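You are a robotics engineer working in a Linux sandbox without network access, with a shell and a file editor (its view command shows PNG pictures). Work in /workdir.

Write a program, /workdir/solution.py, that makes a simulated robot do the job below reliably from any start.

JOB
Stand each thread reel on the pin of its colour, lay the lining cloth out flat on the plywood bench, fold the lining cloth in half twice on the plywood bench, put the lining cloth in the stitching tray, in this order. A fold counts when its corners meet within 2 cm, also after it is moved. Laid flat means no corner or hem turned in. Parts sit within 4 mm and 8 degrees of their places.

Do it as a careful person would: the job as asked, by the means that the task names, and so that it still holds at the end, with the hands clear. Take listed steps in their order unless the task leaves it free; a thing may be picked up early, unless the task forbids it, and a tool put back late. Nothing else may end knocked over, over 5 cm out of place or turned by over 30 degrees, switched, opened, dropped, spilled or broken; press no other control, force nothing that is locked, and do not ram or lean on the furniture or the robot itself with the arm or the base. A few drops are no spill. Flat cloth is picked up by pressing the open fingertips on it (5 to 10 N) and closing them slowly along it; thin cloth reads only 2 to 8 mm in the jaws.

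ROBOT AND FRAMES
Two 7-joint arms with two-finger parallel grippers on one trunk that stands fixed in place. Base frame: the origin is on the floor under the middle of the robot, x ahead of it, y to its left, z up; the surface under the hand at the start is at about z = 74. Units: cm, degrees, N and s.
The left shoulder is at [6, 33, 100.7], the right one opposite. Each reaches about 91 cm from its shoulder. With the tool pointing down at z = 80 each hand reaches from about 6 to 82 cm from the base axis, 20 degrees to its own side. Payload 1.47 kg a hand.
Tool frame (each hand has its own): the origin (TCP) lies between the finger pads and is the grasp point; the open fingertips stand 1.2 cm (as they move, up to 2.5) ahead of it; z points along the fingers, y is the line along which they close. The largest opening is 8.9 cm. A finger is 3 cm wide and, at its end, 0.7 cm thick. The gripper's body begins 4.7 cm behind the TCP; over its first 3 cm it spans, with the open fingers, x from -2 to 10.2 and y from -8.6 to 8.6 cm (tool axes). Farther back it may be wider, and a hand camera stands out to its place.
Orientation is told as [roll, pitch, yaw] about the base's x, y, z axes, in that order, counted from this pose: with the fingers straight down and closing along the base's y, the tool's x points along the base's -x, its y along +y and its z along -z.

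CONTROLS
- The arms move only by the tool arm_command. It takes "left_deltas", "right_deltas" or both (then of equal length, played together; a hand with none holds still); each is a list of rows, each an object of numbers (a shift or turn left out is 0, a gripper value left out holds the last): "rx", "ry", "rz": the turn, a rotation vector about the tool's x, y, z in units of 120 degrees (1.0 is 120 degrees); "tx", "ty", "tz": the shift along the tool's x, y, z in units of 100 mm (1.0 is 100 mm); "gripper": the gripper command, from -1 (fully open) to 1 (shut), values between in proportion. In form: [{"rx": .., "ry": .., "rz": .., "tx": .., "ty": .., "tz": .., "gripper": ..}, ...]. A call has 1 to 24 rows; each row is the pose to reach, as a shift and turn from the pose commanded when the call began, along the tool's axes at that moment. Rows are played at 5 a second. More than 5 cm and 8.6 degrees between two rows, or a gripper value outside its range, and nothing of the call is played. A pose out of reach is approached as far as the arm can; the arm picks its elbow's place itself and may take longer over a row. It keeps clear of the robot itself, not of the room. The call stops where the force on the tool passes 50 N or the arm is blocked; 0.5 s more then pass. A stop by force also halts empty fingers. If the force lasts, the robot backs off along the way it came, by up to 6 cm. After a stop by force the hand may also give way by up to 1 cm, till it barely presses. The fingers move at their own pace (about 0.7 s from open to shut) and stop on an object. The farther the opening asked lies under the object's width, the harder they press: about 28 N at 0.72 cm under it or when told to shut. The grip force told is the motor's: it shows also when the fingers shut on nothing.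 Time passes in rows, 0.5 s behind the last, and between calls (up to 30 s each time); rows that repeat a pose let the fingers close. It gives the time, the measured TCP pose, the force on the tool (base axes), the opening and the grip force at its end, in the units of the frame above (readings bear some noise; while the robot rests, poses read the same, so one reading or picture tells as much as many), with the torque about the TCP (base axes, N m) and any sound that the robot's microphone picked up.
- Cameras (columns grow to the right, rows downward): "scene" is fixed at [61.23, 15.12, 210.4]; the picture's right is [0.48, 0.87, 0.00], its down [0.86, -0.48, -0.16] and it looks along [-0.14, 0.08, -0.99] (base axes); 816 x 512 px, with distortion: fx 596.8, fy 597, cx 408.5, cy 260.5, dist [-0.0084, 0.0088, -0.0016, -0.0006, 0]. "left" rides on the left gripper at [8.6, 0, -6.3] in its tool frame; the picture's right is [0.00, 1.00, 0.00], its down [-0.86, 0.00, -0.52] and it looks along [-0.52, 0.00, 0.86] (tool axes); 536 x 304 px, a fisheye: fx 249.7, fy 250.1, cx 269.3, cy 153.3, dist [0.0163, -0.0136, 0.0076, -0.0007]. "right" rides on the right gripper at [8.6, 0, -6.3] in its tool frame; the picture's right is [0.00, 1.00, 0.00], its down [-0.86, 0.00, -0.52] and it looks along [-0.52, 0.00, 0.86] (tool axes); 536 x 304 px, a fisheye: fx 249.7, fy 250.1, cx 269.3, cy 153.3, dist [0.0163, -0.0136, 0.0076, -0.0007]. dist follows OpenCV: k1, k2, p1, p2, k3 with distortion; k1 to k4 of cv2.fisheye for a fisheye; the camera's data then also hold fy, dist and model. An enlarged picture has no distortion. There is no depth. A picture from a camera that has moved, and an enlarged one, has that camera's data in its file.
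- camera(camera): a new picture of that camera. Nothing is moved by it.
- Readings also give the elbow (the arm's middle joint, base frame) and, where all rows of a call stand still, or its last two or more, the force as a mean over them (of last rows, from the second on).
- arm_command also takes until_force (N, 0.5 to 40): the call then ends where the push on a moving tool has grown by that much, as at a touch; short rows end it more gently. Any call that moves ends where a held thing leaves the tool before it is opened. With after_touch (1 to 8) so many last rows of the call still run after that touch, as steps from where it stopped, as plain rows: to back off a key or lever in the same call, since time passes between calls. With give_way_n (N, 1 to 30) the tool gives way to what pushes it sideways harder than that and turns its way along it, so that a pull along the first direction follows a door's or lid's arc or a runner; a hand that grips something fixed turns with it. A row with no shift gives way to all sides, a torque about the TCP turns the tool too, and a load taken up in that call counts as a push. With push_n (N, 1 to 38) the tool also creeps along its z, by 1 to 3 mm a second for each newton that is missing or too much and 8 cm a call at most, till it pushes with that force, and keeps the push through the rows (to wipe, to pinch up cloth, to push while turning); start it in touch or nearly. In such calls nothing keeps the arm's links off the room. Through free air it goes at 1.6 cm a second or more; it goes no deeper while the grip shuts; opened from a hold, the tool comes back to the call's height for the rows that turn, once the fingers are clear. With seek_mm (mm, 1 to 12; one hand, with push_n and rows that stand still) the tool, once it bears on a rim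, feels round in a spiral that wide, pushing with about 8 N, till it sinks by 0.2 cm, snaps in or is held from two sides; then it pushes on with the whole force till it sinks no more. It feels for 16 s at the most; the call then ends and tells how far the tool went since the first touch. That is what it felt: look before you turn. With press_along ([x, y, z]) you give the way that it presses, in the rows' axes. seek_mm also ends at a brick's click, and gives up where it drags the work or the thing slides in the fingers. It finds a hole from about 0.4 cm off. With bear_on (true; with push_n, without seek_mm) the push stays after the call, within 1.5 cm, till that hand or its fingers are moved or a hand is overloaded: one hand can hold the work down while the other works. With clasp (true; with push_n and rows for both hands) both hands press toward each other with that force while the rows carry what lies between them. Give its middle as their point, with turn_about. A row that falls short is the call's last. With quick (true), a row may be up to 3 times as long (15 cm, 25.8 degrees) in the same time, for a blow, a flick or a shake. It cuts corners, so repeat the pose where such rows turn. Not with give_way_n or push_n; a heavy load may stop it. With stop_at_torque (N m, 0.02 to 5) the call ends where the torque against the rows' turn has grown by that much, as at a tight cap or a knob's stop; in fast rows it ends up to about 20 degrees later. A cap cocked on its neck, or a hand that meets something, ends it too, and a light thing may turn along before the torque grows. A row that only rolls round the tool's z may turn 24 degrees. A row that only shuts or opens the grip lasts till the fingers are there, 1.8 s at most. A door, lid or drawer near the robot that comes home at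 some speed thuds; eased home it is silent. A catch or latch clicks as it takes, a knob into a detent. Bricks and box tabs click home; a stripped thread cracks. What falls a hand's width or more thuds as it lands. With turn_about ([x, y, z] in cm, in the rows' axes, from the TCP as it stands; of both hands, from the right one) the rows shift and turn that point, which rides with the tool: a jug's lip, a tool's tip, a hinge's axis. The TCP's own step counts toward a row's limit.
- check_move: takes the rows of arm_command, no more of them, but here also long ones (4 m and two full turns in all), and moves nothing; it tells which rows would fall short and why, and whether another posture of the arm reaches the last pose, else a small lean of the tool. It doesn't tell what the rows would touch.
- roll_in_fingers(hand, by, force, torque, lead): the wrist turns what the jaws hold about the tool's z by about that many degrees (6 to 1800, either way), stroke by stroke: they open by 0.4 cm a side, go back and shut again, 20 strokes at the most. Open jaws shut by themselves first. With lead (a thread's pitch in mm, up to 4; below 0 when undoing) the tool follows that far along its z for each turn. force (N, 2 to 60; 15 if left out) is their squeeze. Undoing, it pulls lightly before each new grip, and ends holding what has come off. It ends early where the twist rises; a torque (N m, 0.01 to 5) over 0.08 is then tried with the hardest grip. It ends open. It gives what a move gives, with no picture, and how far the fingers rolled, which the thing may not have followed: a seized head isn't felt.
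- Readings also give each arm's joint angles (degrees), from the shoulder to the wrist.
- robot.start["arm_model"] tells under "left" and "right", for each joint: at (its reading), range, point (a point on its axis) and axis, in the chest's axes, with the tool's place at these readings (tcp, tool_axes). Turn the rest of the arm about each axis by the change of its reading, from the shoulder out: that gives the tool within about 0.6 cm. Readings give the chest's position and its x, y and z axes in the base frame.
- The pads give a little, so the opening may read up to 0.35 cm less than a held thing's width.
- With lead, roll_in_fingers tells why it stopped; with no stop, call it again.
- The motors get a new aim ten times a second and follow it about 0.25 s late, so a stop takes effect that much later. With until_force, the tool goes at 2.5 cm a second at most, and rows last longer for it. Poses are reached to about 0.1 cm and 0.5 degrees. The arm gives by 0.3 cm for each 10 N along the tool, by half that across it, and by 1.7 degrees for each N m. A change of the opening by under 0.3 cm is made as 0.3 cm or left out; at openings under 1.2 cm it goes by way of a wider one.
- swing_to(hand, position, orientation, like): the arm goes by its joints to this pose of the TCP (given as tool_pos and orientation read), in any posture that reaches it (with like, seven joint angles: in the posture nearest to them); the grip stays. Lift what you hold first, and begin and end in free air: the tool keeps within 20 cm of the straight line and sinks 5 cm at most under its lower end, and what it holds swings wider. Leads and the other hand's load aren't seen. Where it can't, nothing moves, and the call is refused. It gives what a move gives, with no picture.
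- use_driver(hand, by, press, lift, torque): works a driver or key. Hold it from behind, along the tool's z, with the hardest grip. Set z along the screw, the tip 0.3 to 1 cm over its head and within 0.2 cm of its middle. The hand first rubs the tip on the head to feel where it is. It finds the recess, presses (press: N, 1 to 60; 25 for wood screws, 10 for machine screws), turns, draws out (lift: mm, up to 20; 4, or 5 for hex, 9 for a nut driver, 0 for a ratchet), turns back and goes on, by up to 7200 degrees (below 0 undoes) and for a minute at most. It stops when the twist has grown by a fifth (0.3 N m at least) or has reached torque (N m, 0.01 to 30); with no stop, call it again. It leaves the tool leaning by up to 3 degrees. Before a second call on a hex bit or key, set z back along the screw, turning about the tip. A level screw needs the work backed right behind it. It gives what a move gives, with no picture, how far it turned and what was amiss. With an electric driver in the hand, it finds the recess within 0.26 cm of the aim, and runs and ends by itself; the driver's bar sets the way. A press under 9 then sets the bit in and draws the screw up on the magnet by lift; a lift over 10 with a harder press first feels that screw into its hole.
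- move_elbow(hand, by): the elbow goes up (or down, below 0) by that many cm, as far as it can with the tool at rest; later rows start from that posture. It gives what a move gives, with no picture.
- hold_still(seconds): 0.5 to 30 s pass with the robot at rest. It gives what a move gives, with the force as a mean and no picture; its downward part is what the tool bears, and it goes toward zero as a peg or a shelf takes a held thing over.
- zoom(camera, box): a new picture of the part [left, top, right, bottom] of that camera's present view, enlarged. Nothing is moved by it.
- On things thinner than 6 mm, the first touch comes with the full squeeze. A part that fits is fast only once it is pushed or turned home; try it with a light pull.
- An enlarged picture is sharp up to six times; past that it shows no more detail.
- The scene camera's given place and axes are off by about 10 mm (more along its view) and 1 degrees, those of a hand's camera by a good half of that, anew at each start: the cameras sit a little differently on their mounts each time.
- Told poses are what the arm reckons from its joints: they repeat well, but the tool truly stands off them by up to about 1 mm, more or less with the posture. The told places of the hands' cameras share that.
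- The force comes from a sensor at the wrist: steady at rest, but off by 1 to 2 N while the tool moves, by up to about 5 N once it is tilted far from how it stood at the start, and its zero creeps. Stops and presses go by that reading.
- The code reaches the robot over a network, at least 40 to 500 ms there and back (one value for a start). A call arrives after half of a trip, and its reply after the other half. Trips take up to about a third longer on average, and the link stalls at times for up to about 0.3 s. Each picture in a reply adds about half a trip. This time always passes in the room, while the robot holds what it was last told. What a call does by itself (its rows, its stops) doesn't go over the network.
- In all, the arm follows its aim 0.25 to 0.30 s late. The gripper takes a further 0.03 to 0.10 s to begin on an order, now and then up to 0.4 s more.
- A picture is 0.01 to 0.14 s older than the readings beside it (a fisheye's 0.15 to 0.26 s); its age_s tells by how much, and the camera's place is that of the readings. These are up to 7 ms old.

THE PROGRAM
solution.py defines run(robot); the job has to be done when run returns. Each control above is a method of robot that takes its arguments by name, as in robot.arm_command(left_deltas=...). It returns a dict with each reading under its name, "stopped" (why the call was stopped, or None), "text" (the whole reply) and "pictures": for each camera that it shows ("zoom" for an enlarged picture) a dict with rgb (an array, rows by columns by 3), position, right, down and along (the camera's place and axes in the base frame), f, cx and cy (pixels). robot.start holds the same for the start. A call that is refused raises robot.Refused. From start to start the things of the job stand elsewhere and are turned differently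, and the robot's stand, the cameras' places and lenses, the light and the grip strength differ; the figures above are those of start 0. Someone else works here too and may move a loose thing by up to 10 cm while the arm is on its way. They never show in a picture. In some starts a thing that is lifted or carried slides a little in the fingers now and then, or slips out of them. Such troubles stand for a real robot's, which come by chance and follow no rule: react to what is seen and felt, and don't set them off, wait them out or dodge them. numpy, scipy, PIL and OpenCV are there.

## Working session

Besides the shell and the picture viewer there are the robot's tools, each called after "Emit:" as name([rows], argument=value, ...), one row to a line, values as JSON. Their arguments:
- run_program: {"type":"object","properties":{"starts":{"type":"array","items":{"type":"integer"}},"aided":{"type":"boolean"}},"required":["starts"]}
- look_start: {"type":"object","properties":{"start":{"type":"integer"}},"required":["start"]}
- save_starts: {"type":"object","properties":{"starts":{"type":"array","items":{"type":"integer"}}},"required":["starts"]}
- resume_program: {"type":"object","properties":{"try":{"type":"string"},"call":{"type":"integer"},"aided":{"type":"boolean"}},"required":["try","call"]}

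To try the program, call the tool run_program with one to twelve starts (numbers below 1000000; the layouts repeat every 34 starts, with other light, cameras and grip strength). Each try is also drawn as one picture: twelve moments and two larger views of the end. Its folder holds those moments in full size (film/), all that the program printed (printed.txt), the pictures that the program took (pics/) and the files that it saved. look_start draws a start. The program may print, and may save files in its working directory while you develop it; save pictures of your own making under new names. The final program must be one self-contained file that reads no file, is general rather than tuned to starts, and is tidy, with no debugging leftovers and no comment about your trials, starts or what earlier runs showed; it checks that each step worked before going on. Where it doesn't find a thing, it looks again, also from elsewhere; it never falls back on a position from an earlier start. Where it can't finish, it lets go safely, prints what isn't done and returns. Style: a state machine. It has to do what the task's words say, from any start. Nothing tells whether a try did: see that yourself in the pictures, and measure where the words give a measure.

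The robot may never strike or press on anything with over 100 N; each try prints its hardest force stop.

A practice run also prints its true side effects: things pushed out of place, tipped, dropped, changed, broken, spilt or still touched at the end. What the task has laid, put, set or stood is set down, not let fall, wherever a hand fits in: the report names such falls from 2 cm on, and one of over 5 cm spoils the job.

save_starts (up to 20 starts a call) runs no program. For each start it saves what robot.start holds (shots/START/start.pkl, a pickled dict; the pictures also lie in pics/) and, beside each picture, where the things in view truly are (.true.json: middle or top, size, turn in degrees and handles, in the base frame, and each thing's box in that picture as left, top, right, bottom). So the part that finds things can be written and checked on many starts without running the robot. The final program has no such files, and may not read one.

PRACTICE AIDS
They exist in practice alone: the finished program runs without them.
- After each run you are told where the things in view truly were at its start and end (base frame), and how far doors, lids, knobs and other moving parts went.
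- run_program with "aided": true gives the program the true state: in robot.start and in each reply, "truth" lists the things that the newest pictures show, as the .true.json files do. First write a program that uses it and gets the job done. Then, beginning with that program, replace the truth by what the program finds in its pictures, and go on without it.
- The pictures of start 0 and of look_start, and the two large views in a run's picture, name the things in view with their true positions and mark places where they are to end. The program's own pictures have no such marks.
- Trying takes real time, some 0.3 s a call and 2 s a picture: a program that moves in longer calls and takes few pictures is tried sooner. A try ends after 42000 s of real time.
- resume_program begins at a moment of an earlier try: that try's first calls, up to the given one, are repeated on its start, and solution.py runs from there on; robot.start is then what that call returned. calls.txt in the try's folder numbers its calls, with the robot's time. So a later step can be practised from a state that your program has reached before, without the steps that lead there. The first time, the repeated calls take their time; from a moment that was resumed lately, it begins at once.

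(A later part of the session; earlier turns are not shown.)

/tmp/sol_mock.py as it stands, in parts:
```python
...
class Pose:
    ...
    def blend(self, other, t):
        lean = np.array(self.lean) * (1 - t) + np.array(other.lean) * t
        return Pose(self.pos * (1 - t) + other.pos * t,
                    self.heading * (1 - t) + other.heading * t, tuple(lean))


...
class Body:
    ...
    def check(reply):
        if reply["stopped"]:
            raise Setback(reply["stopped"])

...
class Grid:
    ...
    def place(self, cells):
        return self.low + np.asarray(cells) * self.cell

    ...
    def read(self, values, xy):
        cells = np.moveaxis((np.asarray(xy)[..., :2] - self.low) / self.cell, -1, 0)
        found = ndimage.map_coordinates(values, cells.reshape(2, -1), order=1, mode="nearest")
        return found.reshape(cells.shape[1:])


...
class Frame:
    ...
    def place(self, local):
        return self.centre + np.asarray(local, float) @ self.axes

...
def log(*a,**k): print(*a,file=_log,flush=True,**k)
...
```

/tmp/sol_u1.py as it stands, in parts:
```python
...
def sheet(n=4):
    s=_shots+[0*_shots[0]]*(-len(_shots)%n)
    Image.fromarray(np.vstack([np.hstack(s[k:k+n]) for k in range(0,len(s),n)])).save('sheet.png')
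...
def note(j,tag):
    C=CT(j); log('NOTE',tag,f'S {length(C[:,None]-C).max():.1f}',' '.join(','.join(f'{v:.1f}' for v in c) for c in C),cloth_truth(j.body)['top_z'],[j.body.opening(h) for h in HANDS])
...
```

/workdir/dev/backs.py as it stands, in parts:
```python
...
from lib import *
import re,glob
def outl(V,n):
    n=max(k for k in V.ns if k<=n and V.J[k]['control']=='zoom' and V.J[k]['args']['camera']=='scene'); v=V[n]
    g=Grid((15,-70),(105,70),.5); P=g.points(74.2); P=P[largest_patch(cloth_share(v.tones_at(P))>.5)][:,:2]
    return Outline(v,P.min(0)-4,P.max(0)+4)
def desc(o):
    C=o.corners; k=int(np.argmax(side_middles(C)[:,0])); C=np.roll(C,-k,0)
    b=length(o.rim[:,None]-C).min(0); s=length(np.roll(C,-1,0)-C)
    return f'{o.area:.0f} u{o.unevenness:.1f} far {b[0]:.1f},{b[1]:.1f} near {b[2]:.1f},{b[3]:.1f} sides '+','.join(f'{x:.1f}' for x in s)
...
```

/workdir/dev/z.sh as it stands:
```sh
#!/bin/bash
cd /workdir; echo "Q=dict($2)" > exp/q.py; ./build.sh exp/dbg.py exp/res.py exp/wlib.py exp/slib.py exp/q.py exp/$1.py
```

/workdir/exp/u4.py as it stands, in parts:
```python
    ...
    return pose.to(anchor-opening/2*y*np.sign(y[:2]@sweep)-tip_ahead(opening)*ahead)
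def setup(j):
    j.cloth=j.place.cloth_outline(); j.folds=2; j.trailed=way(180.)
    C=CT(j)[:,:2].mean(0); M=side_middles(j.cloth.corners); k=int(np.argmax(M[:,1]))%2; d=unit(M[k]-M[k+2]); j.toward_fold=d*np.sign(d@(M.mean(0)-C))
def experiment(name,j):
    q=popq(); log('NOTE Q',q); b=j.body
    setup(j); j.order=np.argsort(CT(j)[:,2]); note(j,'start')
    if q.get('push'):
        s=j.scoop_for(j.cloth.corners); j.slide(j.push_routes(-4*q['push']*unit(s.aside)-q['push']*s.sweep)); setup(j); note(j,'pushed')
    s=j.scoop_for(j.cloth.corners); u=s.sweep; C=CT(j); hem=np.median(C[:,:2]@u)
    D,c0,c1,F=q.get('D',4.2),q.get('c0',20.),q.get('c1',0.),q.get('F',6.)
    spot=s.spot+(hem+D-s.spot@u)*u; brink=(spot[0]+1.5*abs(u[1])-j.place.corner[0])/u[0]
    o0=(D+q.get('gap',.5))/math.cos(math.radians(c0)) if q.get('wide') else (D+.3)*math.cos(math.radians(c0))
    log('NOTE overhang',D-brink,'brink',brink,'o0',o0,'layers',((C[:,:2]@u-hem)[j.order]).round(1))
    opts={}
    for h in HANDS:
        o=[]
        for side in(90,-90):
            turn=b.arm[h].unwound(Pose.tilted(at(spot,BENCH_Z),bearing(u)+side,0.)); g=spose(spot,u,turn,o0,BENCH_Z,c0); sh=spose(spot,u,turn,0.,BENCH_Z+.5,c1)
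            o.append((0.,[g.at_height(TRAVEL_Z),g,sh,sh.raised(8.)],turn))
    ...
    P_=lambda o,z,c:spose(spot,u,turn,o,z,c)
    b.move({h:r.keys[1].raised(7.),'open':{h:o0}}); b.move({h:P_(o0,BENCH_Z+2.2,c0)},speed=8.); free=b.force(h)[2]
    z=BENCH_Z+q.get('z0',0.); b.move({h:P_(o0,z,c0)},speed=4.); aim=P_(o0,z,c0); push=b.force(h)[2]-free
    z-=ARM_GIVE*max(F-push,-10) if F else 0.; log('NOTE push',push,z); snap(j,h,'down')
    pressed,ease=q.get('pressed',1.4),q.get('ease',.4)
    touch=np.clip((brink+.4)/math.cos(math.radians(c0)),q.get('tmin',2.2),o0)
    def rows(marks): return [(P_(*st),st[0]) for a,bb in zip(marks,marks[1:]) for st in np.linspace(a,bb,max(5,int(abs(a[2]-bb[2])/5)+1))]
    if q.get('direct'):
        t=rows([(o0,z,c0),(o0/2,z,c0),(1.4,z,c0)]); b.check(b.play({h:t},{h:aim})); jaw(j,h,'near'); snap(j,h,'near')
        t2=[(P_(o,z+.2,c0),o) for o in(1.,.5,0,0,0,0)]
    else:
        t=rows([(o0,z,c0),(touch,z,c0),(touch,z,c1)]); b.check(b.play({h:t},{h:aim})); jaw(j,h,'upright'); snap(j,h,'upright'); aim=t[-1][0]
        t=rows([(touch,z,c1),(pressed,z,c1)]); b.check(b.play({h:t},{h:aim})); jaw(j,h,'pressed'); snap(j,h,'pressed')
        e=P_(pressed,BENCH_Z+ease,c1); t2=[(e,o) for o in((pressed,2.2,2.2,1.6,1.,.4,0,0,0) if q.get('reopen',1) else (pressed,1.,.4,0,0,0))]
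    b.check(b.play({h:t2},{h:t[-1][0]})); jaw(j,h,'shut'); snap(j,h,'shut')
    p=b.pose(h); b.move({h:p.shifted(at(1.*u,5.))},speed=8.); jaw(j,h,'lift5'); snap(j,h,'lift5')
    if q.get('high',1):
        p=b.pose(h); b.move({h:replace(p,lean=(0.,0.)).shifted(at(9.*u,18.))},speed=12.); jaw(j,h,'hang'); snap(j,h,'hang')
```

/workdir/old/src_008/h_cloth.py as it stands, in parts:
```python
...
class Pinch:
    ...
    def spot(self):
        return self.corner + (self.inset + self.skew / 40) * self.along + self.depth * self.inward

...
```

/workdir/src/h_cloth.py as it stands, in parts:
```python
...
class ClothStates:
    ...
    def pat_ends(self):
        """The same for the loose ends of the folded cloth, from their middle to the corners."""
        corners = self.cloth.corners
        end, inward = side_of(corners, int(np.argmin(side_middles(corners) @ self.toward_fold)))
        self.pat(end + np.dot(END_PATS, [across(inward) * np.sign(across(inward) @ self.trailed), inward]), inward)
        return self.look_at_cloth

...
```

Emit:
resume_program(try="084_start9", call=165, aided=true)

```text
start 9: the program ran to its end; ended at 437 s after 21 calls; force stops 0; side effects: lining is still touched; picture: runs/091_start9/film.png
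truly, at the start (base frame, cm): stitching tray middle [55.5, -36.1, 76.7], turned 106.0 degrees; thread reel middle [40.3, 48.7, 76.8], turned 136.0 degrees; thread reel middle [60.4, 38.8, 76.8], turned 157.0 degrees; thread reel middle [43.8, 34.9, 77.7], turned -94.0 degrees; thread reel middle [50.0, 34.4, 77.7], turned -94.0 degrees; thread reel middle [37.8, 26.0, 76.8], turned 85.0 degrees; lining cloth middle [52.6, 5.1, 76.2], its own corners [[56.8, 11.5, 74.1], [63.7, 3.3, 74.8], [47.3, -6.2, 74.1], [41.2, 14.5, 74.1]], 27% lying open; plywood bench top [64.5, -4.3, 74.0], turned -90.0 degrees; stitching tray top [58.9, -35.1, 74.5], turned 106.0 degrees; reel board middle [43.8, 34.9, 74.4], turned -94.0 degrees
truly, at the end (base frame, cm): stitching tray middle [55.5, -36.1, 76.7], turned 106.0 degrees; thread reel middle [40.3, 48.7, 76.8], turned 136.0 degrees; thread reel middle [60.4, 38.8, 76.8], turned 157.0 degrees; thread reel middle [43.8, 34.9, 77.7], turned -94.0 degrees; thread reel middle [50.0, 34.4, 77.7], turned -94.0 degrees; thread reel middle [58.0, 45.5, 76.8], turned 111.0 degrees; lining cloth middle [35.8, -0.5, 87.8], its own corners [[36.4, 4.0, 99.0], [36.3, 4.5, 98.8], [36.5, 3.6, 100.5], [36.4, 4.7, 99.0]], 8% lying open; plywood bench top [64.5, -4.3, 74.0], turned -90.0 degrees; stitching tray top [58.9, -35.1, 74.5], turned 106.0 degrees; reel board middle [43.8, 34.9, 74.4], turned -94.0 degrees
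```

Emit:
resume_program(try="084_start9", call=165, aided=true)

```text
start 9: the program ran to its end; ended at 418 s after 12 calls; force stops 0; side effects: lining is still touched; picture: runs/092_start9/film.png
truly, at the start (base frame, cm): stitching tray middle [55.5, -36.1, 76.7], turned 106.0 degrees; thread reel middle [40.3, 48.7, 76.8], turned 136.0 degrees; thread reel middle [60.4, 38.8, 76.8], turned 157.0 degrees; thread reel middle [43.8, 34.9, 77.7], turned -94.0 degrees; thread reel middle [50.0, 34.4, 77.7], turned -94.0 degrees; thread reel middle [37.8, 26.0, 76.8], turned 85.0 degrees; lining cloth middle [52.6, 5.1, 76.2], its own corners [[56.8, 11.5, 74.1], [63.7, 3.3, 74.8], [47.3, -6.2, 74.1], [41.2, 14.5, 74.1]], 27% lying open; plywood bench top [64.5, -4.3, 74.0], turned -90.0 degrees; stitching tray top [58.9, -35.1, 74.5], turned 106.0 degrees; reel board middle [43.8, 34.9, 74.4], turned -94.0 degrees
truly, at the end (base frame, cm): stitching tray middle [55.5, -36.1, 76.7], turned 106.0 degrees; thread reel middle [40.3, 48.7, 76.8], turned 136.0 degrees; thread reel middle [60.4, 38.8, 76.8], turned 157.0 degrees; thread reel middle [43.8, 34.9, 77.7], turned -94.0 degrees; thread reel middle [50.0, 34.4, 77.7], turned -94.0 degrees; thread reel middle [58.0, 45.5, 76.8], turned 111.0 degrees; lining cloth middle [32.3, -5.6, 74.2], its own corners [[24.5, 4.2, 74.2], [24.5, 4.7, 74.1], [24.6, 4.2, 75.9], [24.4, 4.9, 74.5]], 25% lying open; plywood bench top [64.5, -4.3, 74.0], turned -90.0 degrees; stitching tray top [58.9, -35.1, 74.5], turned 106.0 degrees; reel board middle [43.8, 34.9, 74.4], turned -94.0 degrees
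 recent call last):
  File "solution.py", line 2654, in run
    try: experiment(*resumed(robot))
         ~~~~~~~~~~^^^^^^^^^^^^^^^^^
  File "solution.py", line 2797, in experiment
    t=rows([(o0,z,c0),(touch,z,c0),(touch,z,c1)]); b.check(b.play({h:t},{h:aim})); jaw(j,h,'upright'); snap(j,h,'upright'); aim=t[-1][0]
                                                   ~~~~~~~^^^^^^^^^^^^^^^^^^^^^^^
  File "solution.py", line 391, in check
    raise Setback(reply["stopped"])
<run_path>.Setback: stopped in row 8 (left hand): the held thing left the tool; the commanded pose is now the measured one
```

```bash
cd /workdir; cat > dev/ln.sh <<'EOF'
#!/bin/bash
cd /workdir; for d in $(ls -d runs/* | tail -$1); do echo $d; grep -E "SETB|CRASH|Error|NOTE" $d/log.txt | grep -vE "${2:-NOTE (start|hand|lift5|pushed)}" | cut -c6-170; done
python - <<PY
import glob,numpy as np
from PIL import Image
D=sorted(glob.glob('/workdir/runs/*'))[-$1:]
I=[]
for d in D:
    try: a=np.array(Image.open(d+'/sheet.png'))
    except Exception: continue
    t=[a[y:y+300,x:x+400] for y in range(0,a.shape[0],300) for x in range(0,a.shape[1],400)][:6]; t+=[0*t[0]]*(6-len(t)); I.append(np.hstack(t))
im=Image.fromarray(np.vstack(I)); im.resize((im.width*3//4,im.height*3//4)).save('/workdir/tmp/a.png')
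PY
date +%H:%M
EOF
chmod +x dev/ln.sh; dev/ln.sh 3
```

```text
runs/090_start9
Q {'D': 4.2}
overhang 1.1531214716680376 brink 3.0468785283319626 o0 4.228616793536588 layers [ 0.  -0.   0.2 -0.1]
push 7.2 74.048
upright S 1.6 w 3.48 up [1.2 1.4 1.2 2.6] x [-1.9 -1.4 -2.1 -1.3] y [1.6 1.6 1.4 1.2]
pressed S 2.5 w 1.36 up [1.3 1.3 1.1 3.2] x [-1.9 -1.4 -2.1 -0.8] y [-0.1 -0.3 -0.3 -0.5]
shut S 2.3 w 0.33 up [1.5 1.6 1.4 3.4] x [-1.9 -1.4 -2.1 -0.9] y [ 0.1 -0.   0.  -0.1]
hang S 2.2 w 0.33 up [1.5 1.6 1.4 3.3] x [-1.9 -1.4 -2.1 -0.9] y [ 0.1  0.1 -0.  -0.2]
runs/091_start9
Q {'D': 3.3}
overhang 1.1531214716680362 brink 2.1468785283319636 o0 3.38289343482927 layers [ 0.  -0.   0.2 -0.1]
push 6.6 74.024
upright S 1.8 w 2.53 up [0.9 1.  1.  2.5] x [-1.9 -1.4 -2.1 -1.1] y [1.1 1.1 0.9 0.7]
pressed S 1.7 w 1.23 up [1.3 1.5 1.5 2.7] x [-1.9 -1.4 -2.1 -1.3] y [ 0.5  0.4  0.4 -0.2]
shut S 1.9 w 0.35 up [1.3 1.5 1.5 3. ] x [-1.9 -1.4 -2.1 -1.1] y [ 0.1  0.1  0.  -0.1]
hang S 1.9 w 0.35 up [1.3 1.5 1.5 3. ] x [-1.9 -1.3 -2.  -1. ] y [ 0.1 -0.  -0.  -0.1]
runs/092_start9
Q {'D': 2.6}
overhang 1.1531214716680382 brink 1.4468785283319618 o0 2.7251086002791345 layers [ 0.  -0.   0.2 -0.1]
push 7.2 74.048
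 Traceback (most recent call last):
09:06
```

View /workdir/tmp/a.png

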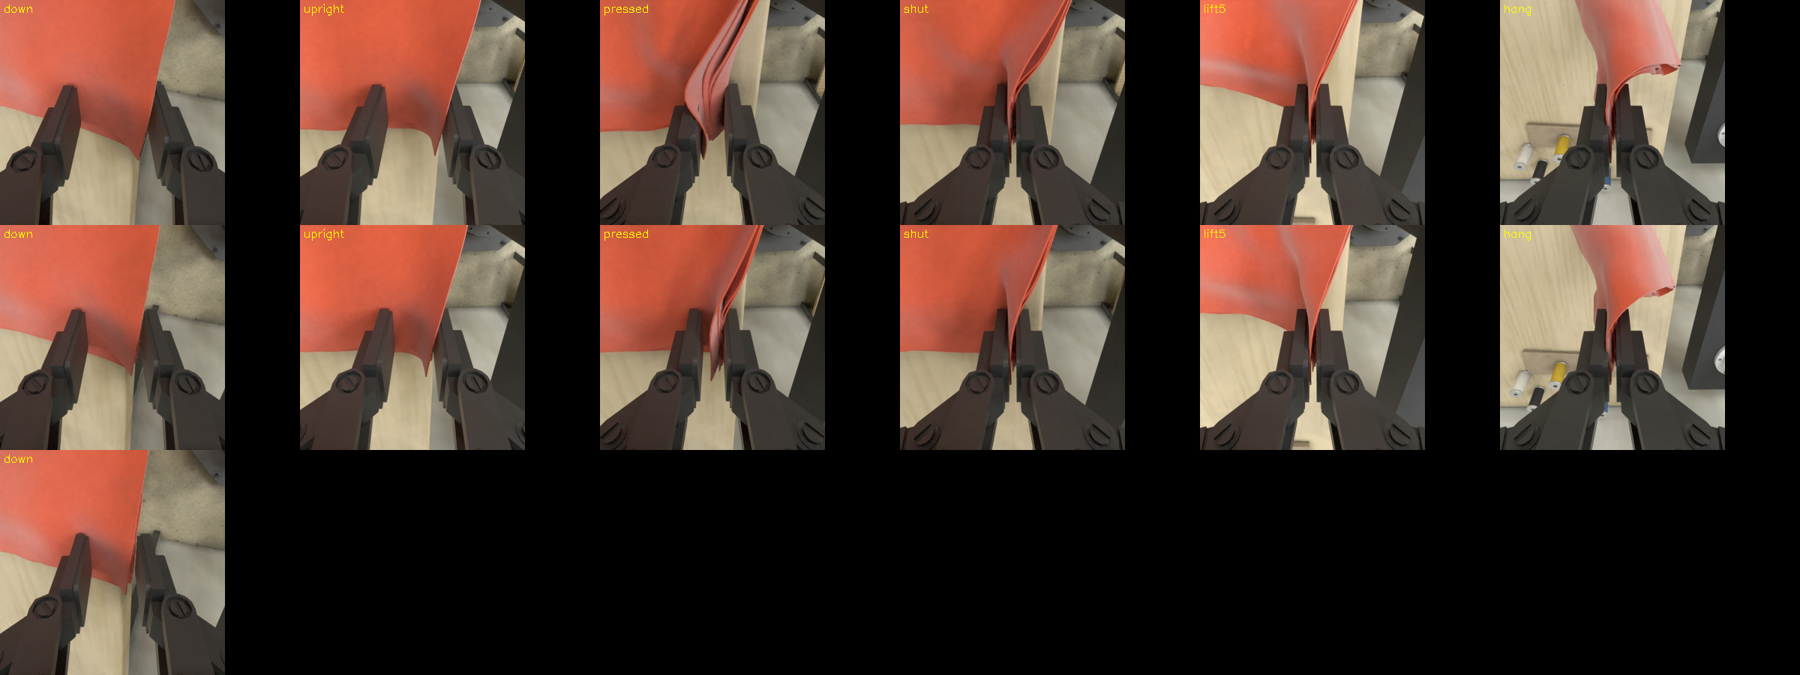

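```bash
cd /workdir; python - <<'EOF'
s=open('exp/u4.py').read()
s=s.replace("def setup(j):","""import re
def play(j,h,t,aim):
    while t:
        r=j.body.play({h:t[:24]},aim and {h:aim})
        if r['stopped'] and 'left the tool' in r['stopped']:
            k=int(re.search(r'row (\\d+)',r['stopped'])[1]); log('NOTE left at',k); t=t[k-1+(k==1):]; aim=None
        else: j.body.check(r); aim=t[:24][-1][0]; t=t[24:]
def setup(j):""")
s=s.replace("b.check(b.play({h:t},{h:aim}))","play(j,h,t,aim)").replace("b.check(b.play({h:t2},{h:t[-1][0]}))","play(j,h,t2,t[-1][0])")
s=s.replace("    if q.get('push'):","    if q.get('pat'): j.pat_ends(); setup(j); note(j,'pat')\n    if q.get('push'):")
s=s.replace("if q.get('high',1)","if q.get('high',0)")
open('exp/u4.py','w').write(s)
EOF
cat > exp/queue.txt <<'EOF'
D=2.4,gap=.5,wide=1,tmin=1.8,pat=1
D=2.4,c0=35,gap=.6,wide=1,tmin=1.8
D=2.0,c0=35,gap=.6,wide=1,direct=1,push=.5
EOF
dev/z.sh u4 ""
```

```text
(no output)
```

Emit:
resume_program(try="084_start9", call=165, aided=true)

```text
start 9: the program ran to its end; ended at 478 s after 31 calls; force stops 0; side effects: lining is still touched; picture: runs/093_start9/film.png
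truly, at the start (base frame, cm): stitching tray middle [55.5, -36.1, 76.7], turned 106.0 degrees; thread reel middle [40.3, 48.7, 76.8], turned 136.0 degrees; thread reel middle [60.4, 38.8, 76.8], turned 157.0 degrees; thread reel middle [43.8, 34.9, 77.7], turned -94.0 degrees; thread reel middle [50.0, 34.4, 77.7], turned -94.0 degrees; thread reel middle [37.8, 26.0, 76.8], turned 85.0 degrees; lining cloth middle [52.6, 5.1, 76.2], its own corners [[56.8, 11.5, 74.1], [63.7, 3.3, 74.8], [47.3, -6.2, 74.1], [41.2, 14.5, 74.1]], 27% lying open; plywood bench top [64.5, -4.3, 74.0], turned -90.0 degrees; stitching tray top [58.9, -35.1, 74.5], turned 106.0 degrees; reel board middle [43.8, 34.9, 74.4], turned -94.0 degrees
truly, at the end (base frame, cm): stitching tray middle [55.5, -36.1, 76.7], turned 106.0 degrees; thread reel middle [40.3, 48.7, 76.8], turned 136.0 degrees; thread reel middle [60.4, 38.8, 76.8], turned 157.0 degrees; thread reel middle [43.8, 34.9, 77.7], turned -94.0 degrees; thread reel middle [50.0, 34.4, 77.7], turned -94.0 degrees; thread reel middle [58.0, 45.5, 76.8], turned 111.0 degrees; lining cloth middle [32.0, -5.1, 75.4], its own corners [[26.5, 4.2, 81.0], [26.5, 4.7, 80.8], [26.6, 4.0, 81.2], [26.6, 5.0, 81.1]], 24% lying open; plywood bench top [64.5, -4.3, 74.0], turned -90.0 degrees; stitching tray top [58.9, -35.1, 74.5], turned 106.0 degrees; reel board middle [43.8, 34.9, 74.4], turned -94.0 degrees
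```

Emit:
resume_program(try="084_start9", call=165, aided=true)

```text
start 9: the program ran to its end; ended at 435 s after 20 calls; force stops 0; side effects: lining is still touched; picture: runs/094_start9/film.png
truly, at the start (base frame, cm): stitching tray middle [55.5, -36.1, 76.7], turned 106.0 degrees; thread reel middle [40.3, 48.7, 76.8], turned 136.0 degrees; thread reel middle [60.4, 38.8, 76.8], turned 157.0 degrees; thread reel middle [43.8, 34.9, 77.7], turned -94.0 degrees; thread reel middle [50.0, 34.4, 77.7], turned -94.0 degrees; thread reel middle [37.8, 26.0, 76.8], turned 85.0 degrees; lining cloth middle [52.6, 5.1, 76.2], its own corners [[56.8, 11.5, 74.1], [63.7, 3.3, 74.8], [47.3, -6.2, 74.1], [41.2, 14.5, 74.1]], 27% lying open; plywood bench top [64.5, -4.3, 74.0], turned -90.0 degrees; stitching tray top [58.9, -35.1, 74.5], turned 106.0 degrees; reel board middle [43.8, 34.9, 74.4], turned -94.0 degrees
truly, at the end (base frame, cm): stitching tray middle [55.5, -36.1, 76.7], turned 106.0 degrees; thread reel middle [40.3, 48.7, 76.8], turned 136.0 degrees; thread reel middle [60.4, 38.8, 76.8], turned 157.0 degrees; thread reel middle [43.8, 34.9, 77.7], turned -94.0 degrees; thread reel middle [50.0, 34.4, 77.7], turned -94.0 degrees; thread reel middle [58.0, 45.5, 76.8], turned 111.0 degrees; lining cloth middle [32.3, -5.1, 74.7], its own corners [[24.1, 4.3, 74.9], [24.1, 4.9, 74.2], [26.5, 3.9, 81.0], [26.5, 4.4, 80.4]], 25% lying open; plywood bench top [64.5, -4.3, 74.0], turned -90.0 degrees; stitching tray top [58.9, -35.1, 74.5], turned 106.0 degrees; reel board middle [43.8, 34.9, 74.4], turned -94.0 degrees
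```

Emit:
resume_program(try="084_start9", call=165, aided=true)

```text
start 9: the program ran to its end; ended at 445 s after 26 calls; force stops 0; side effects: lining is still touched; picture: runs/095_start9/film.png
truly, at the start (base frame, cm): stitching tray middle [55.5, -36.1, 76.7], turned 106.0 degrees; thread reel middle [40.3, 48.7, 76.8], turned 136.0 degrees; thread reel middle [60.4, 38.8, 76.8], turned 157.0 degrees; thread reel middle [43.8, 34.9, 77.7], turned -94.0 degrees; thread reel middle [50.0, 34.4, 77.7], turned -94.0 degrees; thread reel middle [37.8, 26.0, 76.8], turned 85.0 degrees; lining cloth middle [52.6, 5.1, 76.2], its own corners [[56.8, 11.5, 74.1], [63.7, 3.3, 74.8], [47.3, -6.2, 74.1], [41.2, 14.5, 74.1]], 27% lying open; plywood bench top [64.5, -4.3, 74.0], turned -90.0 degrees; stitching tray top [58.9, -35.1, 74.5], turned 106.0 degrees; reel board middle [43.8, 34.9, 74.4], turned -94.0 degrees
truly, at the end (base frame, cm): stitching tray middle [55.5, -36.1, 76.7], turned 106.0 degrees; thread reel middle [40.3, 48.7, 76.8], turned 136.0 degrees; thread reel middle [60.4, 38.8, 76.8], turned 157.0 degrees; thread reel middle [43.8, 34.9, 77.7], turned -94.0 degrees; thread reel middle [50.0, 34.4, 77.7], turned -94.0 degrees; thread reel middle [58.0, 45.5, 76.8], turned 111.0 degrees; lining cloth middle [31.6, -6.1, 75.1], its own corners [[25.5, 3.2, 80.1], [25.5, 3.7, 80.0], [25.1, 3.2, 80.9], [25.4, 3.9, 80.5]], 25% lying open; plywood bench top [64.5, -4.3, 74.0], turned -90.0 degrees; stitching tray top [58.9, -35.1, 74.5], turned 106.0 degrees; reel board middle [43.8, 34.9, 74.4], turned -94.0 degrees
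```

```bash
cd /workdir; dev/ln.sh 3 "NOTE (start)"
```

```text
runs/093_start9
Q {'D': 2.4, 'gap': 0.5, 'wide': 1, 'tmin': 1.8, 'pat': 1}
pat S 1.2 23.8,4.3,74.3 23.9,4.9,74.2 23.6,4.3,75.2 24.1,5.0,74.6 75.3 [0.0, 3.52]
overhang 1.1525454442333698 brink 1.2474545557666301 o0 3.086115540180145 layers [ 0.  -0.   0.2 -0.2]
hand left -90.97281302960556 3.2820864587610608
push 5.6 73.984
upright S 1.6 w 1.72 up [0.5 0.6 0.8 1.8] x [-2.  -1.5 -2.2 -1.3] y [0.7 0.7 0.7 0.2]
pressed S 0.9 w 1.41 up [1.1 1.2 1.4 1.6] x [-1.9 -1.4 -2.1 -1.2] y [0.6 0.6 0.5 0.4]
shut S 1.0 w 0.33 up [1.3 1.5 1.5 1.7] x [-1.9 -1.4 -2.2 -1.2] y [ 0.1  0.1 -0.  -0. ]
lift5 S 1.0 w 0.33 up [1.3 1.5 1.6 1.7] x [-1.8 -1.3 -2.2 -1.2] y [ 0.   0.  -0.1 -0.1]
runs/094_start9
Q {'D': 2.4, 'c0': 35, 'gap': 0.6, 'wide': 1, 'tmin': 1.8}
overhang 1.1531214716680387 brink 1.2468785283319612 o0 3.662323766284368 layers [ 0.  -0.   0.2 -0.1]
hand left -90.88614298481484 0.7541006190865153
push 4.6 73.944
left at 12
upright S 2.3 w 1.85 up [-0.4 -0.3  0.9  1.6] x [-2.  -1.5 -1.7 -1.3] y [1.  1.  0.4 0.2]
pressed S 2.5 w 1.43 up [-0.4 -0.3  0.8  1.3] x [-1.9 -1.4 -1.1 -0.9] y [ 1.   1.  -0.3 -0.6]
shut S 2.4 w 0.15 up [-0.4 -0.3  1.1  1.6] x [-1.9 -1.4 -1.5 -1.1] y [ 1.1  1.1 -0.  -0. ]
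lift5 S 7.3 w 0.15 up [-5.2 -4.5  1.1  1.6] x [-2.  -1.4 -1.5 -1.1] y [ 2.4  2.4 -0.  -0. ]
runs/095_start9
Q {'D': 2.0, 'c0': 35, 'gap': 0.6, 'wide': 1, 'direct': 1, 'push': 0.5}
pushed S 1.8 23.2,3.3,74.3 23.3,3.8,74.2 23.0,3.0,75.8 23.5,3.9,74.6 75.8 [8.01, 3.52]
overhang 1.7252528935546225 brink 0.2747471064453774 o0 3.1740139307797857 layers [ 0.1 -0.1  0.3 -0.3]
hand left -89.56209991659182 0.5229346243173018
push 3.8000000000000003 73.912
near S 1.4 w 1.41 up [0.8 0.9 1.  2. ] x [-2.  -1.4 -2.1 -1.4] y [ 0.6  0.5  0.4 -0. ]
shut S 1.2 w 0.4 up [1.  1.1 1.5 2.1] x [-1.9 -1.4 -2.  -1.4] y [ 0.1  0.  -0.1 -0.1]
lift5 S 1.2 w 0.33 up [1.1 1.1 1.5 2. ] x [-2.  -1.4 -2.1 -1.4] y [ 0.1  0.  -0.1 -0.1]
09:17
```

View /workdir/tmp/a.png

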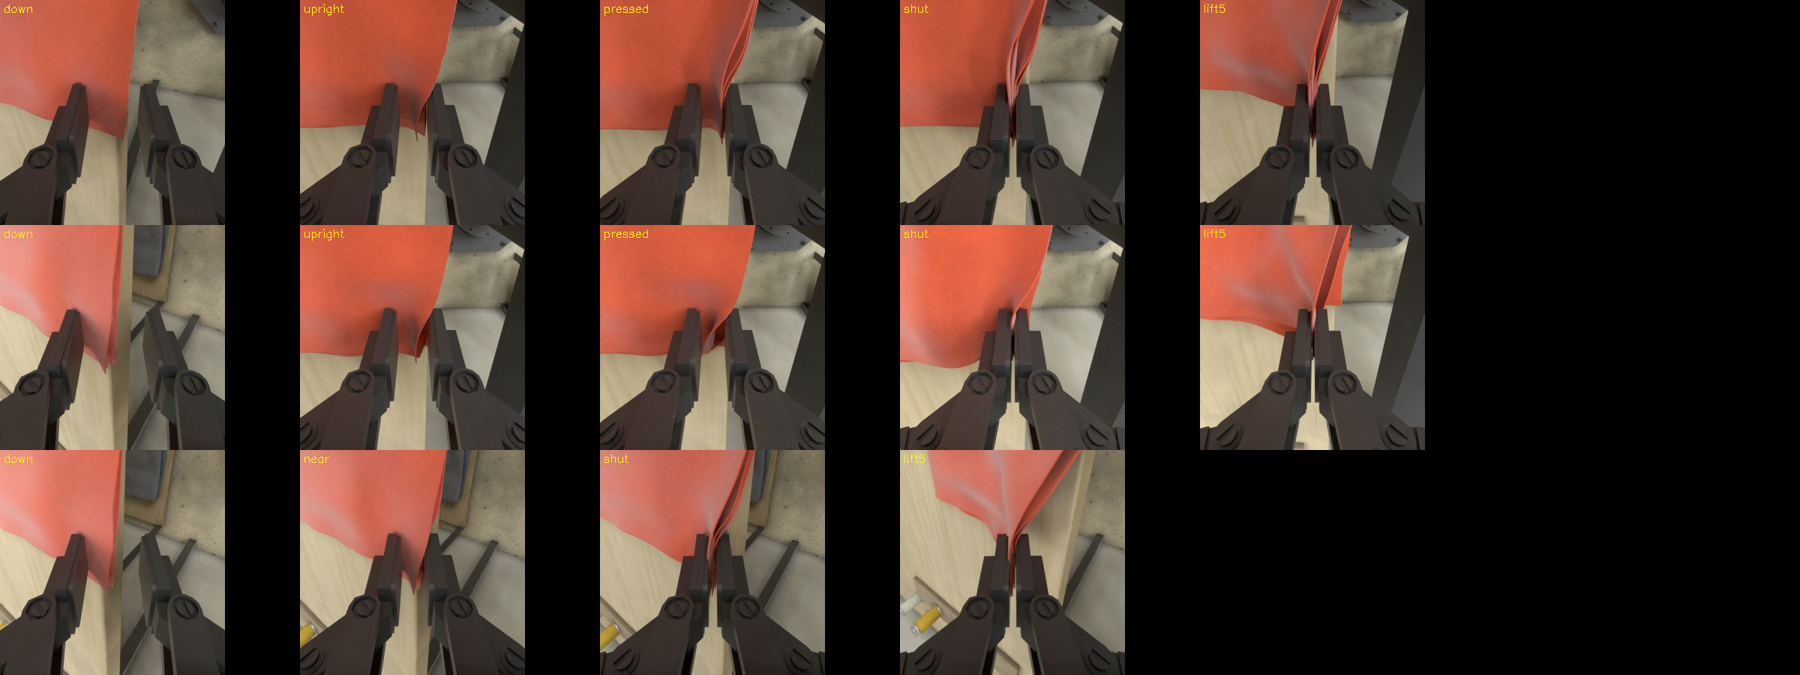

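```bash
cd /workdir; python - <<'EOF'
s=open('exp/u4.py').read()
s=s.replace("    spot=s.spot+(hem+D-s.spot@u)*u;","    if 'brink' in q: D=q['brink']+(j.place.corner[0]-1.5*abs(u[1])-(s.spot+(hem-s.spot@u)*u)[0])/u[0]\n    spot=s.spot+(hem+D-s.spot@u)*u;")
open('exp/u4.py','w').write(s)
EOF
cat > exp/queue.txt <<'EOF'
brink=.3,c0=30,gap=.7,wide=1,direct=1
brink=.3,c0=30,gap=.7,wide=1,direct=1,push=1.2
brink=.3,c0=30,gap=.7,wide=1,direct=1,push=1.8
EOF
dev/z.sh u4 ""
```

```text
(no output)
```

Emit:
resume_program(try="084_start9", call=165, aided=true)

```text
start 9: the program ran to its end; ended at 423 s after 17 calls; force stops 0; side effects: lining is still touched; picture: runs/096_start9/film.png
truly, at the start (base frame, cm): stitching tray middle [55.5, -36.1, 76.7], turned 106.0 degrees; thread reel middle [40.3, 48.7, 76.8], turned 136.0 degrees; thread reel middle [60.4, 38.8, 76.8], turned 157.0 degrees; thread reel middle [43.8, 34.9, 77.7], turned -94.0 degrees; thread reel middle [50.0, 34.4, 77.7], turned -94.0 degrees; thread reel middle [37.8, 26.0, 76.8], turned 85.0 degrees; lining cloth middle [52.6, 5.1, 76.2], its own corners [[56.8, 11.5, 74.1], [63.7, 3.3, 74.8], [47.3, -6.2, 74.1], [41.2, 14.5, 74.1]], 27% lying open; plywood bench top [64.5, -4.3, 74.0], turned -90.0 degrees; stitching tray top [58.9, -35.1, 74.5], turned 106.0 degrees; reel board middle [43.8, 34.9, 74.4], turned -94.0 degrees
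truly, at the end (base frame, cm): stitching tray middle [55.5, -36.1, 76.7], turned 106.0 degrees; thread reel middle [40.3, 48.7, 76.8], turned 136.0 degrees; thread reel middle [60.4, 38.8, 76.8], turned 157.0 degrees; thread reel middle [43.8, 34.9, 77.7], turned -94.0 degrees; thread reel middle [50.0, 34.4, 77.7], turned -94.0 degrees; thread reel middle [58.0, 45.5, 76.8], turned 111.0 degrees; lining cloth middle [32.2, -5.3, 75.0], its own corners [[26.0, 4.3, 79.5], [26.0, 4.8, 79.4], [25.9, 4.2, 79.9], [26.0, 5.1, 79.5]], 25% lying open; plywood bench top [64.5, -4.3, 74.0], turned -90.0 degrees; stitching tray top [58.9, -35.1, 74.5], turned 106.0 degrees; reel board middle [43.8, 34.9, 74.4], turned -94.0 degrees
```

Emit:
resume_program(try="084_start9", call=165, aided=true)

```text
start 9: the program ran to its end; ended at 445 s after 26 calls; force stops 0; side effects: lining is still touched; picture: runs/097_start9/film.png
truly, at the start (base frame, cm): stitching tray middle [55.5, -36.1, 76.7], turned 106.0 degrees; thread reel middle [40.3, 48.7, 76.8], turned 136.0 degrees; thread reel middle [60.4, 38.8, 76.8], turned 157.0 degrees; thread reel middle [43.8, 34.9, 77.7], turned -94.0 degrees; thread reel middle [50.0, 34.4, 77.7], turned -94.0 degrees; thread reel middle [37.8, 26.0, 76.8], turned 85.0 degrees; lining cloth middle [52.6, 5.1, 76.2], its own corners [[56.8, 11.5, 74.1], [63.7, 3.3, 74.8], [47.3, -6.2, 74.1], [41.2, 14.5, 74.1]], 27% lying open; plywood bench top [64.5, -4.3, 74.0], turned -90.0 degrees; stitching tray top [58.9, -35.1, 74.5], turned 106.0 degrees; reel board middle [43.8, 34.9, 74.4], turned -94.0 degrees
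truly, at the end (base frame, cm): stitching tray middle [55.5, -36.1, 76.7], turned 106.0 degrees; thread reel middle [40.3, 48.7, 76.8], turned 136.0 degrees; thread reel middle [60.4, 38.8, 76.8], turned 157.0 degrees; thread reel middle [43.8, 34.9, 77.7], turned -94.0 degrees; thread reel middle [50.0, 34.4, 77.7], turned -94.0 degrees; thread reel middle [58.0, 45.5, 76.8], turned 111.0 degrees; lining cloth middle [30.9, -8.6, 75.4], its own corners [[25.7, 0.6, 80.1], [25.7, 0.9, 80.0], [25.0, 0.1, 81.5], [25.4, 0.9, 80.7]], 24% lying open; plywood bench top [64.5, -4.3, 74.0], turned -90.0 degrees; stitching tray top [58.9, -35.1, 74.5], turned 106.0 degrees; reel board middle [43.8, 34.9, 74.4], turned -94.0 degrees
```

Emit:
resume_program(try="084_start9", call=165, aided=true)

```text
start 9: the program ran to its end; ended at 448 s after 27 calls; force stops 0; side effects: lining is still touched; picture: runs/098_start9/film.png
truly, at the start (base frame, cm): stitching tray middle [55.5, -36.1, 76.7], turned 106.0 degrees; thread reel middle [40.3, 48.7, 76.8], turned 136.0 degrees; thread reel middle [60.4, 38.8, 76.8], turned 157.0 degrees; thread reel middle [43.8, 34.9, 77.7], turned -94.0 degrees; thread reel middle [50.0, 34.4, 77.7], turned -94.0 degrees; thread reel middle [37.8, 26.0, 76.8], turned 85.0 degrees; lining cloth middle [52.6, 5.1, 76.2], its own corners [[56.8, 11.5, 74.1], [63.7, 3.3, 74.8], [47.3, -6.2, 74.1], [41.2, 14.5, 74.1]], 27% lying open; plywood bench top [64.5, -4.3, 74.0], turned -90.0 degrees; stitching tray top [58.9, -35.1, 74.5], turned 106.0 degrees; reel board middle [43.8, 34.9, 74.4], turned -94.0 degrees
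truly, at the end (base frame, cm): stitching tray middle [55.5, -36.1, 76.7], turned 106.0 degrees; thread reel middle [40.3, 48.7, 76.8], turned 136.0 degrees; thread reel middle [60.4, 38.8, 76.8], turned 157.0 degrees; thread reel middle [43.8, 34.9, 77.7], turned -94.0 degrees; thread reel middle [50.0, 34.4, 77.7], turned -94.0 degrees; thread reel middle [58.0, 45.5, 76.8], turned 111.0 degrees; lining cloth middle [29.9, -10.8, 75.6], its own corners [[25.3, -1.5, 80.6], [25.4, -1.2, 80.3], [24.7, -1.7, 81.9], [25.0, -1.0, 81.2]], 23% lying open; plywood bench top [64.5, -4.3, 74.0], turned -90.0 degrees; stitching tray top [58.9, -35.1, 74.5], turned 106.0 degrees; reel board middle [43.8, 34.9, 74.4], turned -94.0 degrees
```

```bash
cd /workdir; dev/ln.sh 3 "NOTE (start)"
```

```text
runs/096_start9
Q {'brink': 0.3, 'c0': 30, 'gap': 0.7, 'wide': 1, 'direct': 1}
overhang 1.1531214716680411 brink 0.29999999999999727 o0 2.4862105225310103 layers [ 0.  -0.   0.2 -0.1]
hand left -90.88614298481484 1.8405279069535325
push 5.3999999999999995 73.976
near S 0.8 w 1.28 up [0.3 0.4 0.4 0.6] x [-1.9 -1.4 -2.1 -1.4] y [0.4 0.4 0.2 0.5]
shut S 0.8 w 0.48 up [0.3 0.4 0.5 0.7] x [-1.9 -1.4 -2.1 -1.3] y [0.1 0.1 0.  0.1]
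lift5 S 0.9 w 0.33 up [0.3 0.4 0.4 0.8] x [-2.  -1.4 -2.2 -1.4] y [ 0.1 -0.   0.  -0.1]
runs/097_start9
Q {'brink': 0.3, 'c0': 30, 'gap': 0.7, 'wide': 1, 'direct': 1, 'push': 1.2}
pushed S 1.7 22.4,0.5,73.8 22.5,1.1,73.6 21.8,0.3,74.9 22.5,1.1,74.2 75.3 [8.01, 3.52]
overhang 2.5153575861432995 brink 0.2999999999999976 o0 4.059185297315251 layers [ 0.1 -0.1  0.1 -0.7]
hand right 90.60556823609657 0.44180156768552614
push 4.199999999999999 73.928
near S 1.7 w 1.47 up [0.9 1.  1.6 2.3] x [1.9 1.6 2.2 1.3] y [-0.6 -0.7 -0.7  0.3]
shut S 1.8 w 0.33 up [1.  1.1 1.8 2.7] x [1.8 1.4 1.8 1. ] y [-0.   0.   0.1  0.1]
lift5 S 1.8 w 0.33 up [1.  1.1 1.8 2.7] x [1.8 1.4 1.8 1. ] y [-0.1 -0.   0.   0.1]
runs/098_start9
Q {'brink': 0.3, 'c0': 30, 'gap': 0.7, 'wide': 1, 'direct': 1, 'push': 1.8}
pushed S 1.7 22.2,-1.5,73.1 22.4,-0.9,73.0 21.4,-1.7,74.1 22.3,-0.9,73.6 75.3 [8.01, 3.52]
overhang 2.690026408961512 brink 0.2999999999999998 o0 4.260875481061513 layers [ 0.2 -0.1  0.1 -0.9]
hand right 91.03955783815286 0.2734674687853694
push 5.5 73.98
near S 2.0 w 1.41 up [1.  1.2 1.8 2.5] x [1.8 1.5 2.1 1.3] y [-0.6 -0.6 -0.6  0.6]
shut S 1.8 w 0.33 up [1.4 1.7 2.3 3.2] x [1.8 1.4 2.  1.2] y [-0.1 -0.1  0.1  0.1]
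lift5 S 1.8 w 0.33 up [1.4 1.7 2.3 3.1] x [1.8 1.4 2.  1.2] y [-0.1 -0.1 -0.   0.1]
09:38
```

View /workdir/tmp/a.png

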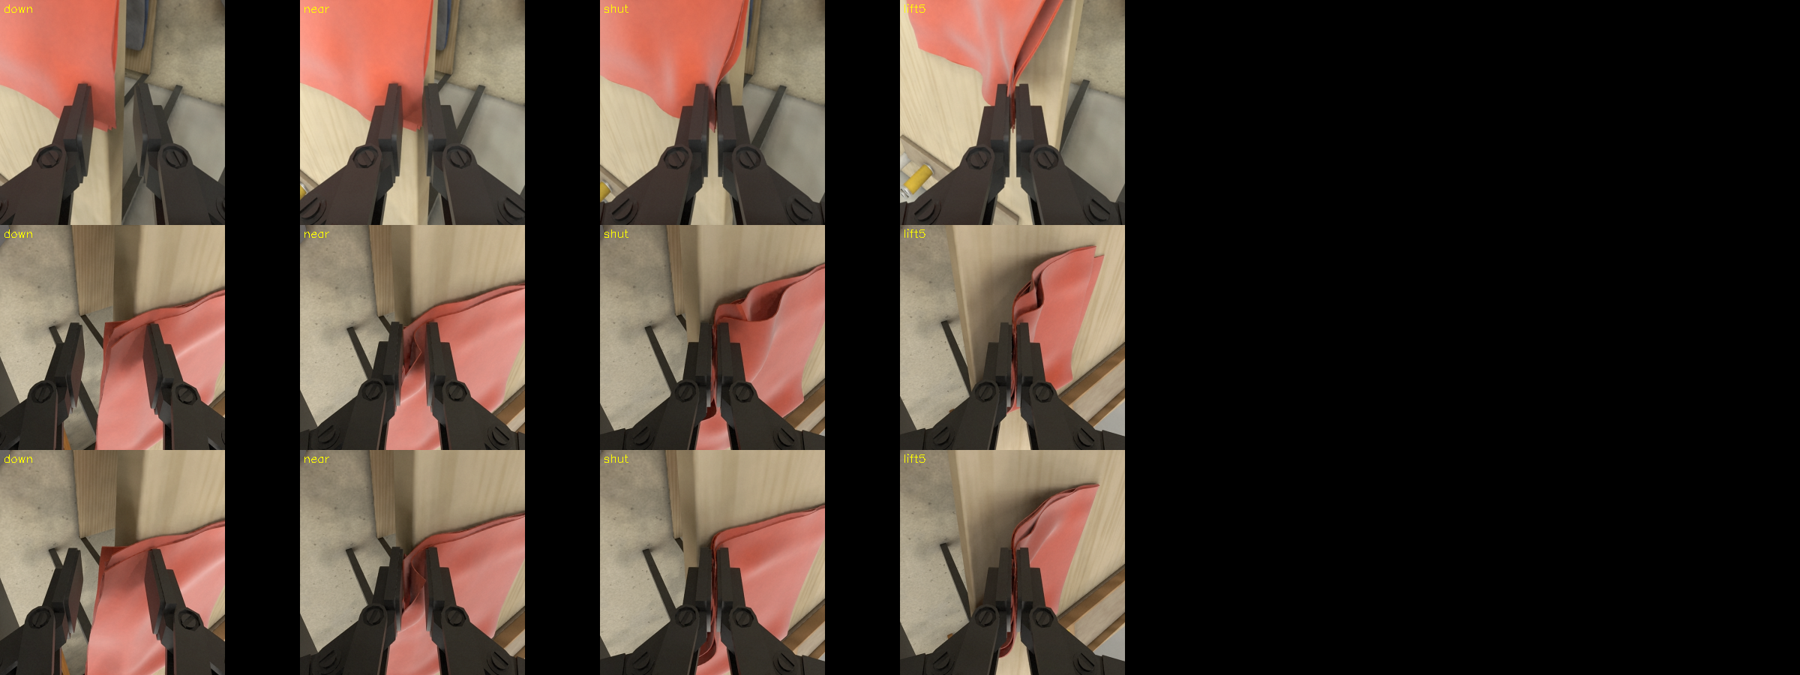

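```bash
cd /workdir; python - <<'EOF'
s=open('exp/u4.py').read()
s=s.replace("t=rows([(o0,z,c0),(o0/2,z,c0),(1.4,z,c0)]);","z2=z+q.get('rise',0); o1=q.get('o1',o0/2); t=rows([(o0,z,c0),(o1,z,c0)]); z=z2; spot=spot+q.get('deeper',0)*u; t+=[(t[-1][0].blend(P_(1.,z,c0),k),o1+(1.-o1)*k) for k in(.2,.4,.6,.8,1)];")
open('exp/u4.py','w').write(s)
EOF
cat > exp/queue.txt <<'EOF'
brink=.3,c0=30,gap=.7,wide=1,direct=1,push=1.2,rise=1.2,deeper=1.5,o1=2.4
brink=.3,c0=30,gap=.7,wide=1,direct=1,rise=1.2,deeper=1.5,o1=1.6
EOF
dev/z.sh u4 ""
```

```text
(no output)
```

Emit:
resume_program(try="084_start9", call=165, aided=true)

```text
start 9: the program ran to its end; ended at 445 s after 26 calls; force stops 0; side effects: lining is still touched; picture: runs/099_start9/film.png
truly, at the start (base frame, cm): stitching tray middle [55.5, -36.1, 76.7], turned 106.0 degrees; thread reel middle [40.3, 48.7, 76.8], turned 136.0 degrees; thread reel middle [60.4, 38.8, 76.8], turned 157.0 degrees; thread reel middle [43.8, 34.9, 77.7], turned -94.0 degrees; thread reel middle [50.0, 34.4, 77.7], turned -94.0 degrees; thread reel middle [37.8, 26.0, 76.8], turned 85.0 degrees; lining cloth middle [52.6, 5.1, 76.2], its own corners [[56.8, 11.5, 74.1], [63.7, 3.3, 74.8], [47.3, -6.2, 74.1], [41.2, 14.5, 74.1]], 27% lying open; plywood bench top [64.5, -4.3, 74.0], turned -90.0 degrees; stitching tray top [58.9, -35.1, 74.5], turned 106.0 degrees; reel board middle [43.8, 34.9, 74.4], turned -94.0 degrees
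truly, at the end (base frame, cm): stitching tray middle [55.5, -36.1, 76.7], turned 106.0 degrees; thread reel middle [40.3, 48.7, 76.8], turned 136.0 degrees; thread reel middle [60.4, 38.8, 76.8], turned 157.0 degrees; thread reel middle [43.8, 34.9, 77.7], turned -94.0 degrees; thread reel middle [50.0, 34.4, 77.7], turned -94.0 degrees; thread reel middle [58.0, 45.5, 76.8], turned 111.0 degrees; lining cloth middle [30.9, -8.6, 75.6], its own corners [[26.0, 0.6, 82.1], [26.0, 1.0, 81.9], [25.7, 0.4, 82.9], [25.9, 1.2, 82.4]], 23% lying open; plywood bench top [64.5, -4.3, 74.0], turned -90.0 degrees; stitching tray top [58.9, -35.1, 74.5], turned 106.0 degrees; reel board middle [43.8, 34.9, 74.4], turned -94.0 degrees
```

```bash
cd /workdir; dev/ln.sh 1 "NOTE (start)"; cat dev/dry18.py; cat dev/par.sh; cat dev/ed.py
```

```text
runs/099_start9
Q {'brink': 0.3, 'c0': 30, 'gap': 0.7, 'wide': 1, 'direct': 1, 'push': 1.2, 'rise': 1.2, 'deeper': 1.5, 'o1': 2.4}
pushed S 1.6 22.5,0.6,73.9 22.6,1.1,73.7 22.0,0.4,75.0 22.7,1.2,74.2 75.3 [8.01, 3.52]
overhang 2.4365519841439034 brink 0.29999999999999843 o0 3.9681884262592484 layers [ 0.1 -0.1  0.2 -0.6]
hand right 90.23541717193852 0.5237939038836165
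push 3.8 73.912
near S 1.2 w 0.84 up [1.9 2.1 2.3 2.8] x [2.  1.6 2.3 1.5] y [-0.3 -0.2  0.1  0.3]
shut S 1.1 w 0.35 up [1.9 2.1 2.3 2.9] x [2.  1.6 2.2 1.3] y [-0.1 -0.   0.1  0.1]
lift5 S 1.2 w 0.35 up [1.9 2.1 2.3 2.9] x [1.9 1.5 2.2 1.4] y [-0.2 -0.   0.1  0.1]
09:42
from why import *
n=int(sys.argv[1])
m,j,p,C0=dry_job(n,.3); stretchy(j)
c=np.array([float(sys.argv[2]),float(sys.argv[3])]); half=np.array([10.75,9.3])
S=G['rectangle'](c-half,c+half); j.cloth=outline(S); park(p); j.toward_fold=np.array([0,float(sys.argv[4])])
print(p.tray,p.board,p.corner,p.tray.place([(a*14,b*19) for a in(1,-1) for b in (1,-1)]))
known={}
for first,whole in j.push_plans():
    pr=first.any() and j.push_routes(first + (0.3 if first @ j.toward_fold > 0 else 1.0) * G['unit'](first))
    print(first,whole,bool(pr),[bool(j.routes_to_tray(j.scoop_for(j.cloth.corners+whole),cs,known)) for cs in G['CARRIES']])
#!/bin/bash
# run a script over layouts 0..33 on two cores
cd /workdir/dev; export OMP_NUM_THREADS=1 OPENBLAS_NUM_THREADS=1
timeout 400 python $1 $(seq 0 16) > ../tmp/m1 2>&1 &
timeout 400 python $1 $(seq 17 33) > ../tmp/m2 2>&1; wait; cat ../tmp/m1 ../tmp/m2
def sub(f,a,b,c=1):
    f='/workdir/'+f; s=open(f).read(); assert a in s,(f,a); open(f,'w').write(s.replace(a,b,c))
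def cut(f,a,b,new):
    f='/workdir/'+f; s=open(f).read(); i=s.index(a); j=s.index(b,i) if b else len(s); open(f,'w').write(s[:i]+new+s[j:])
```

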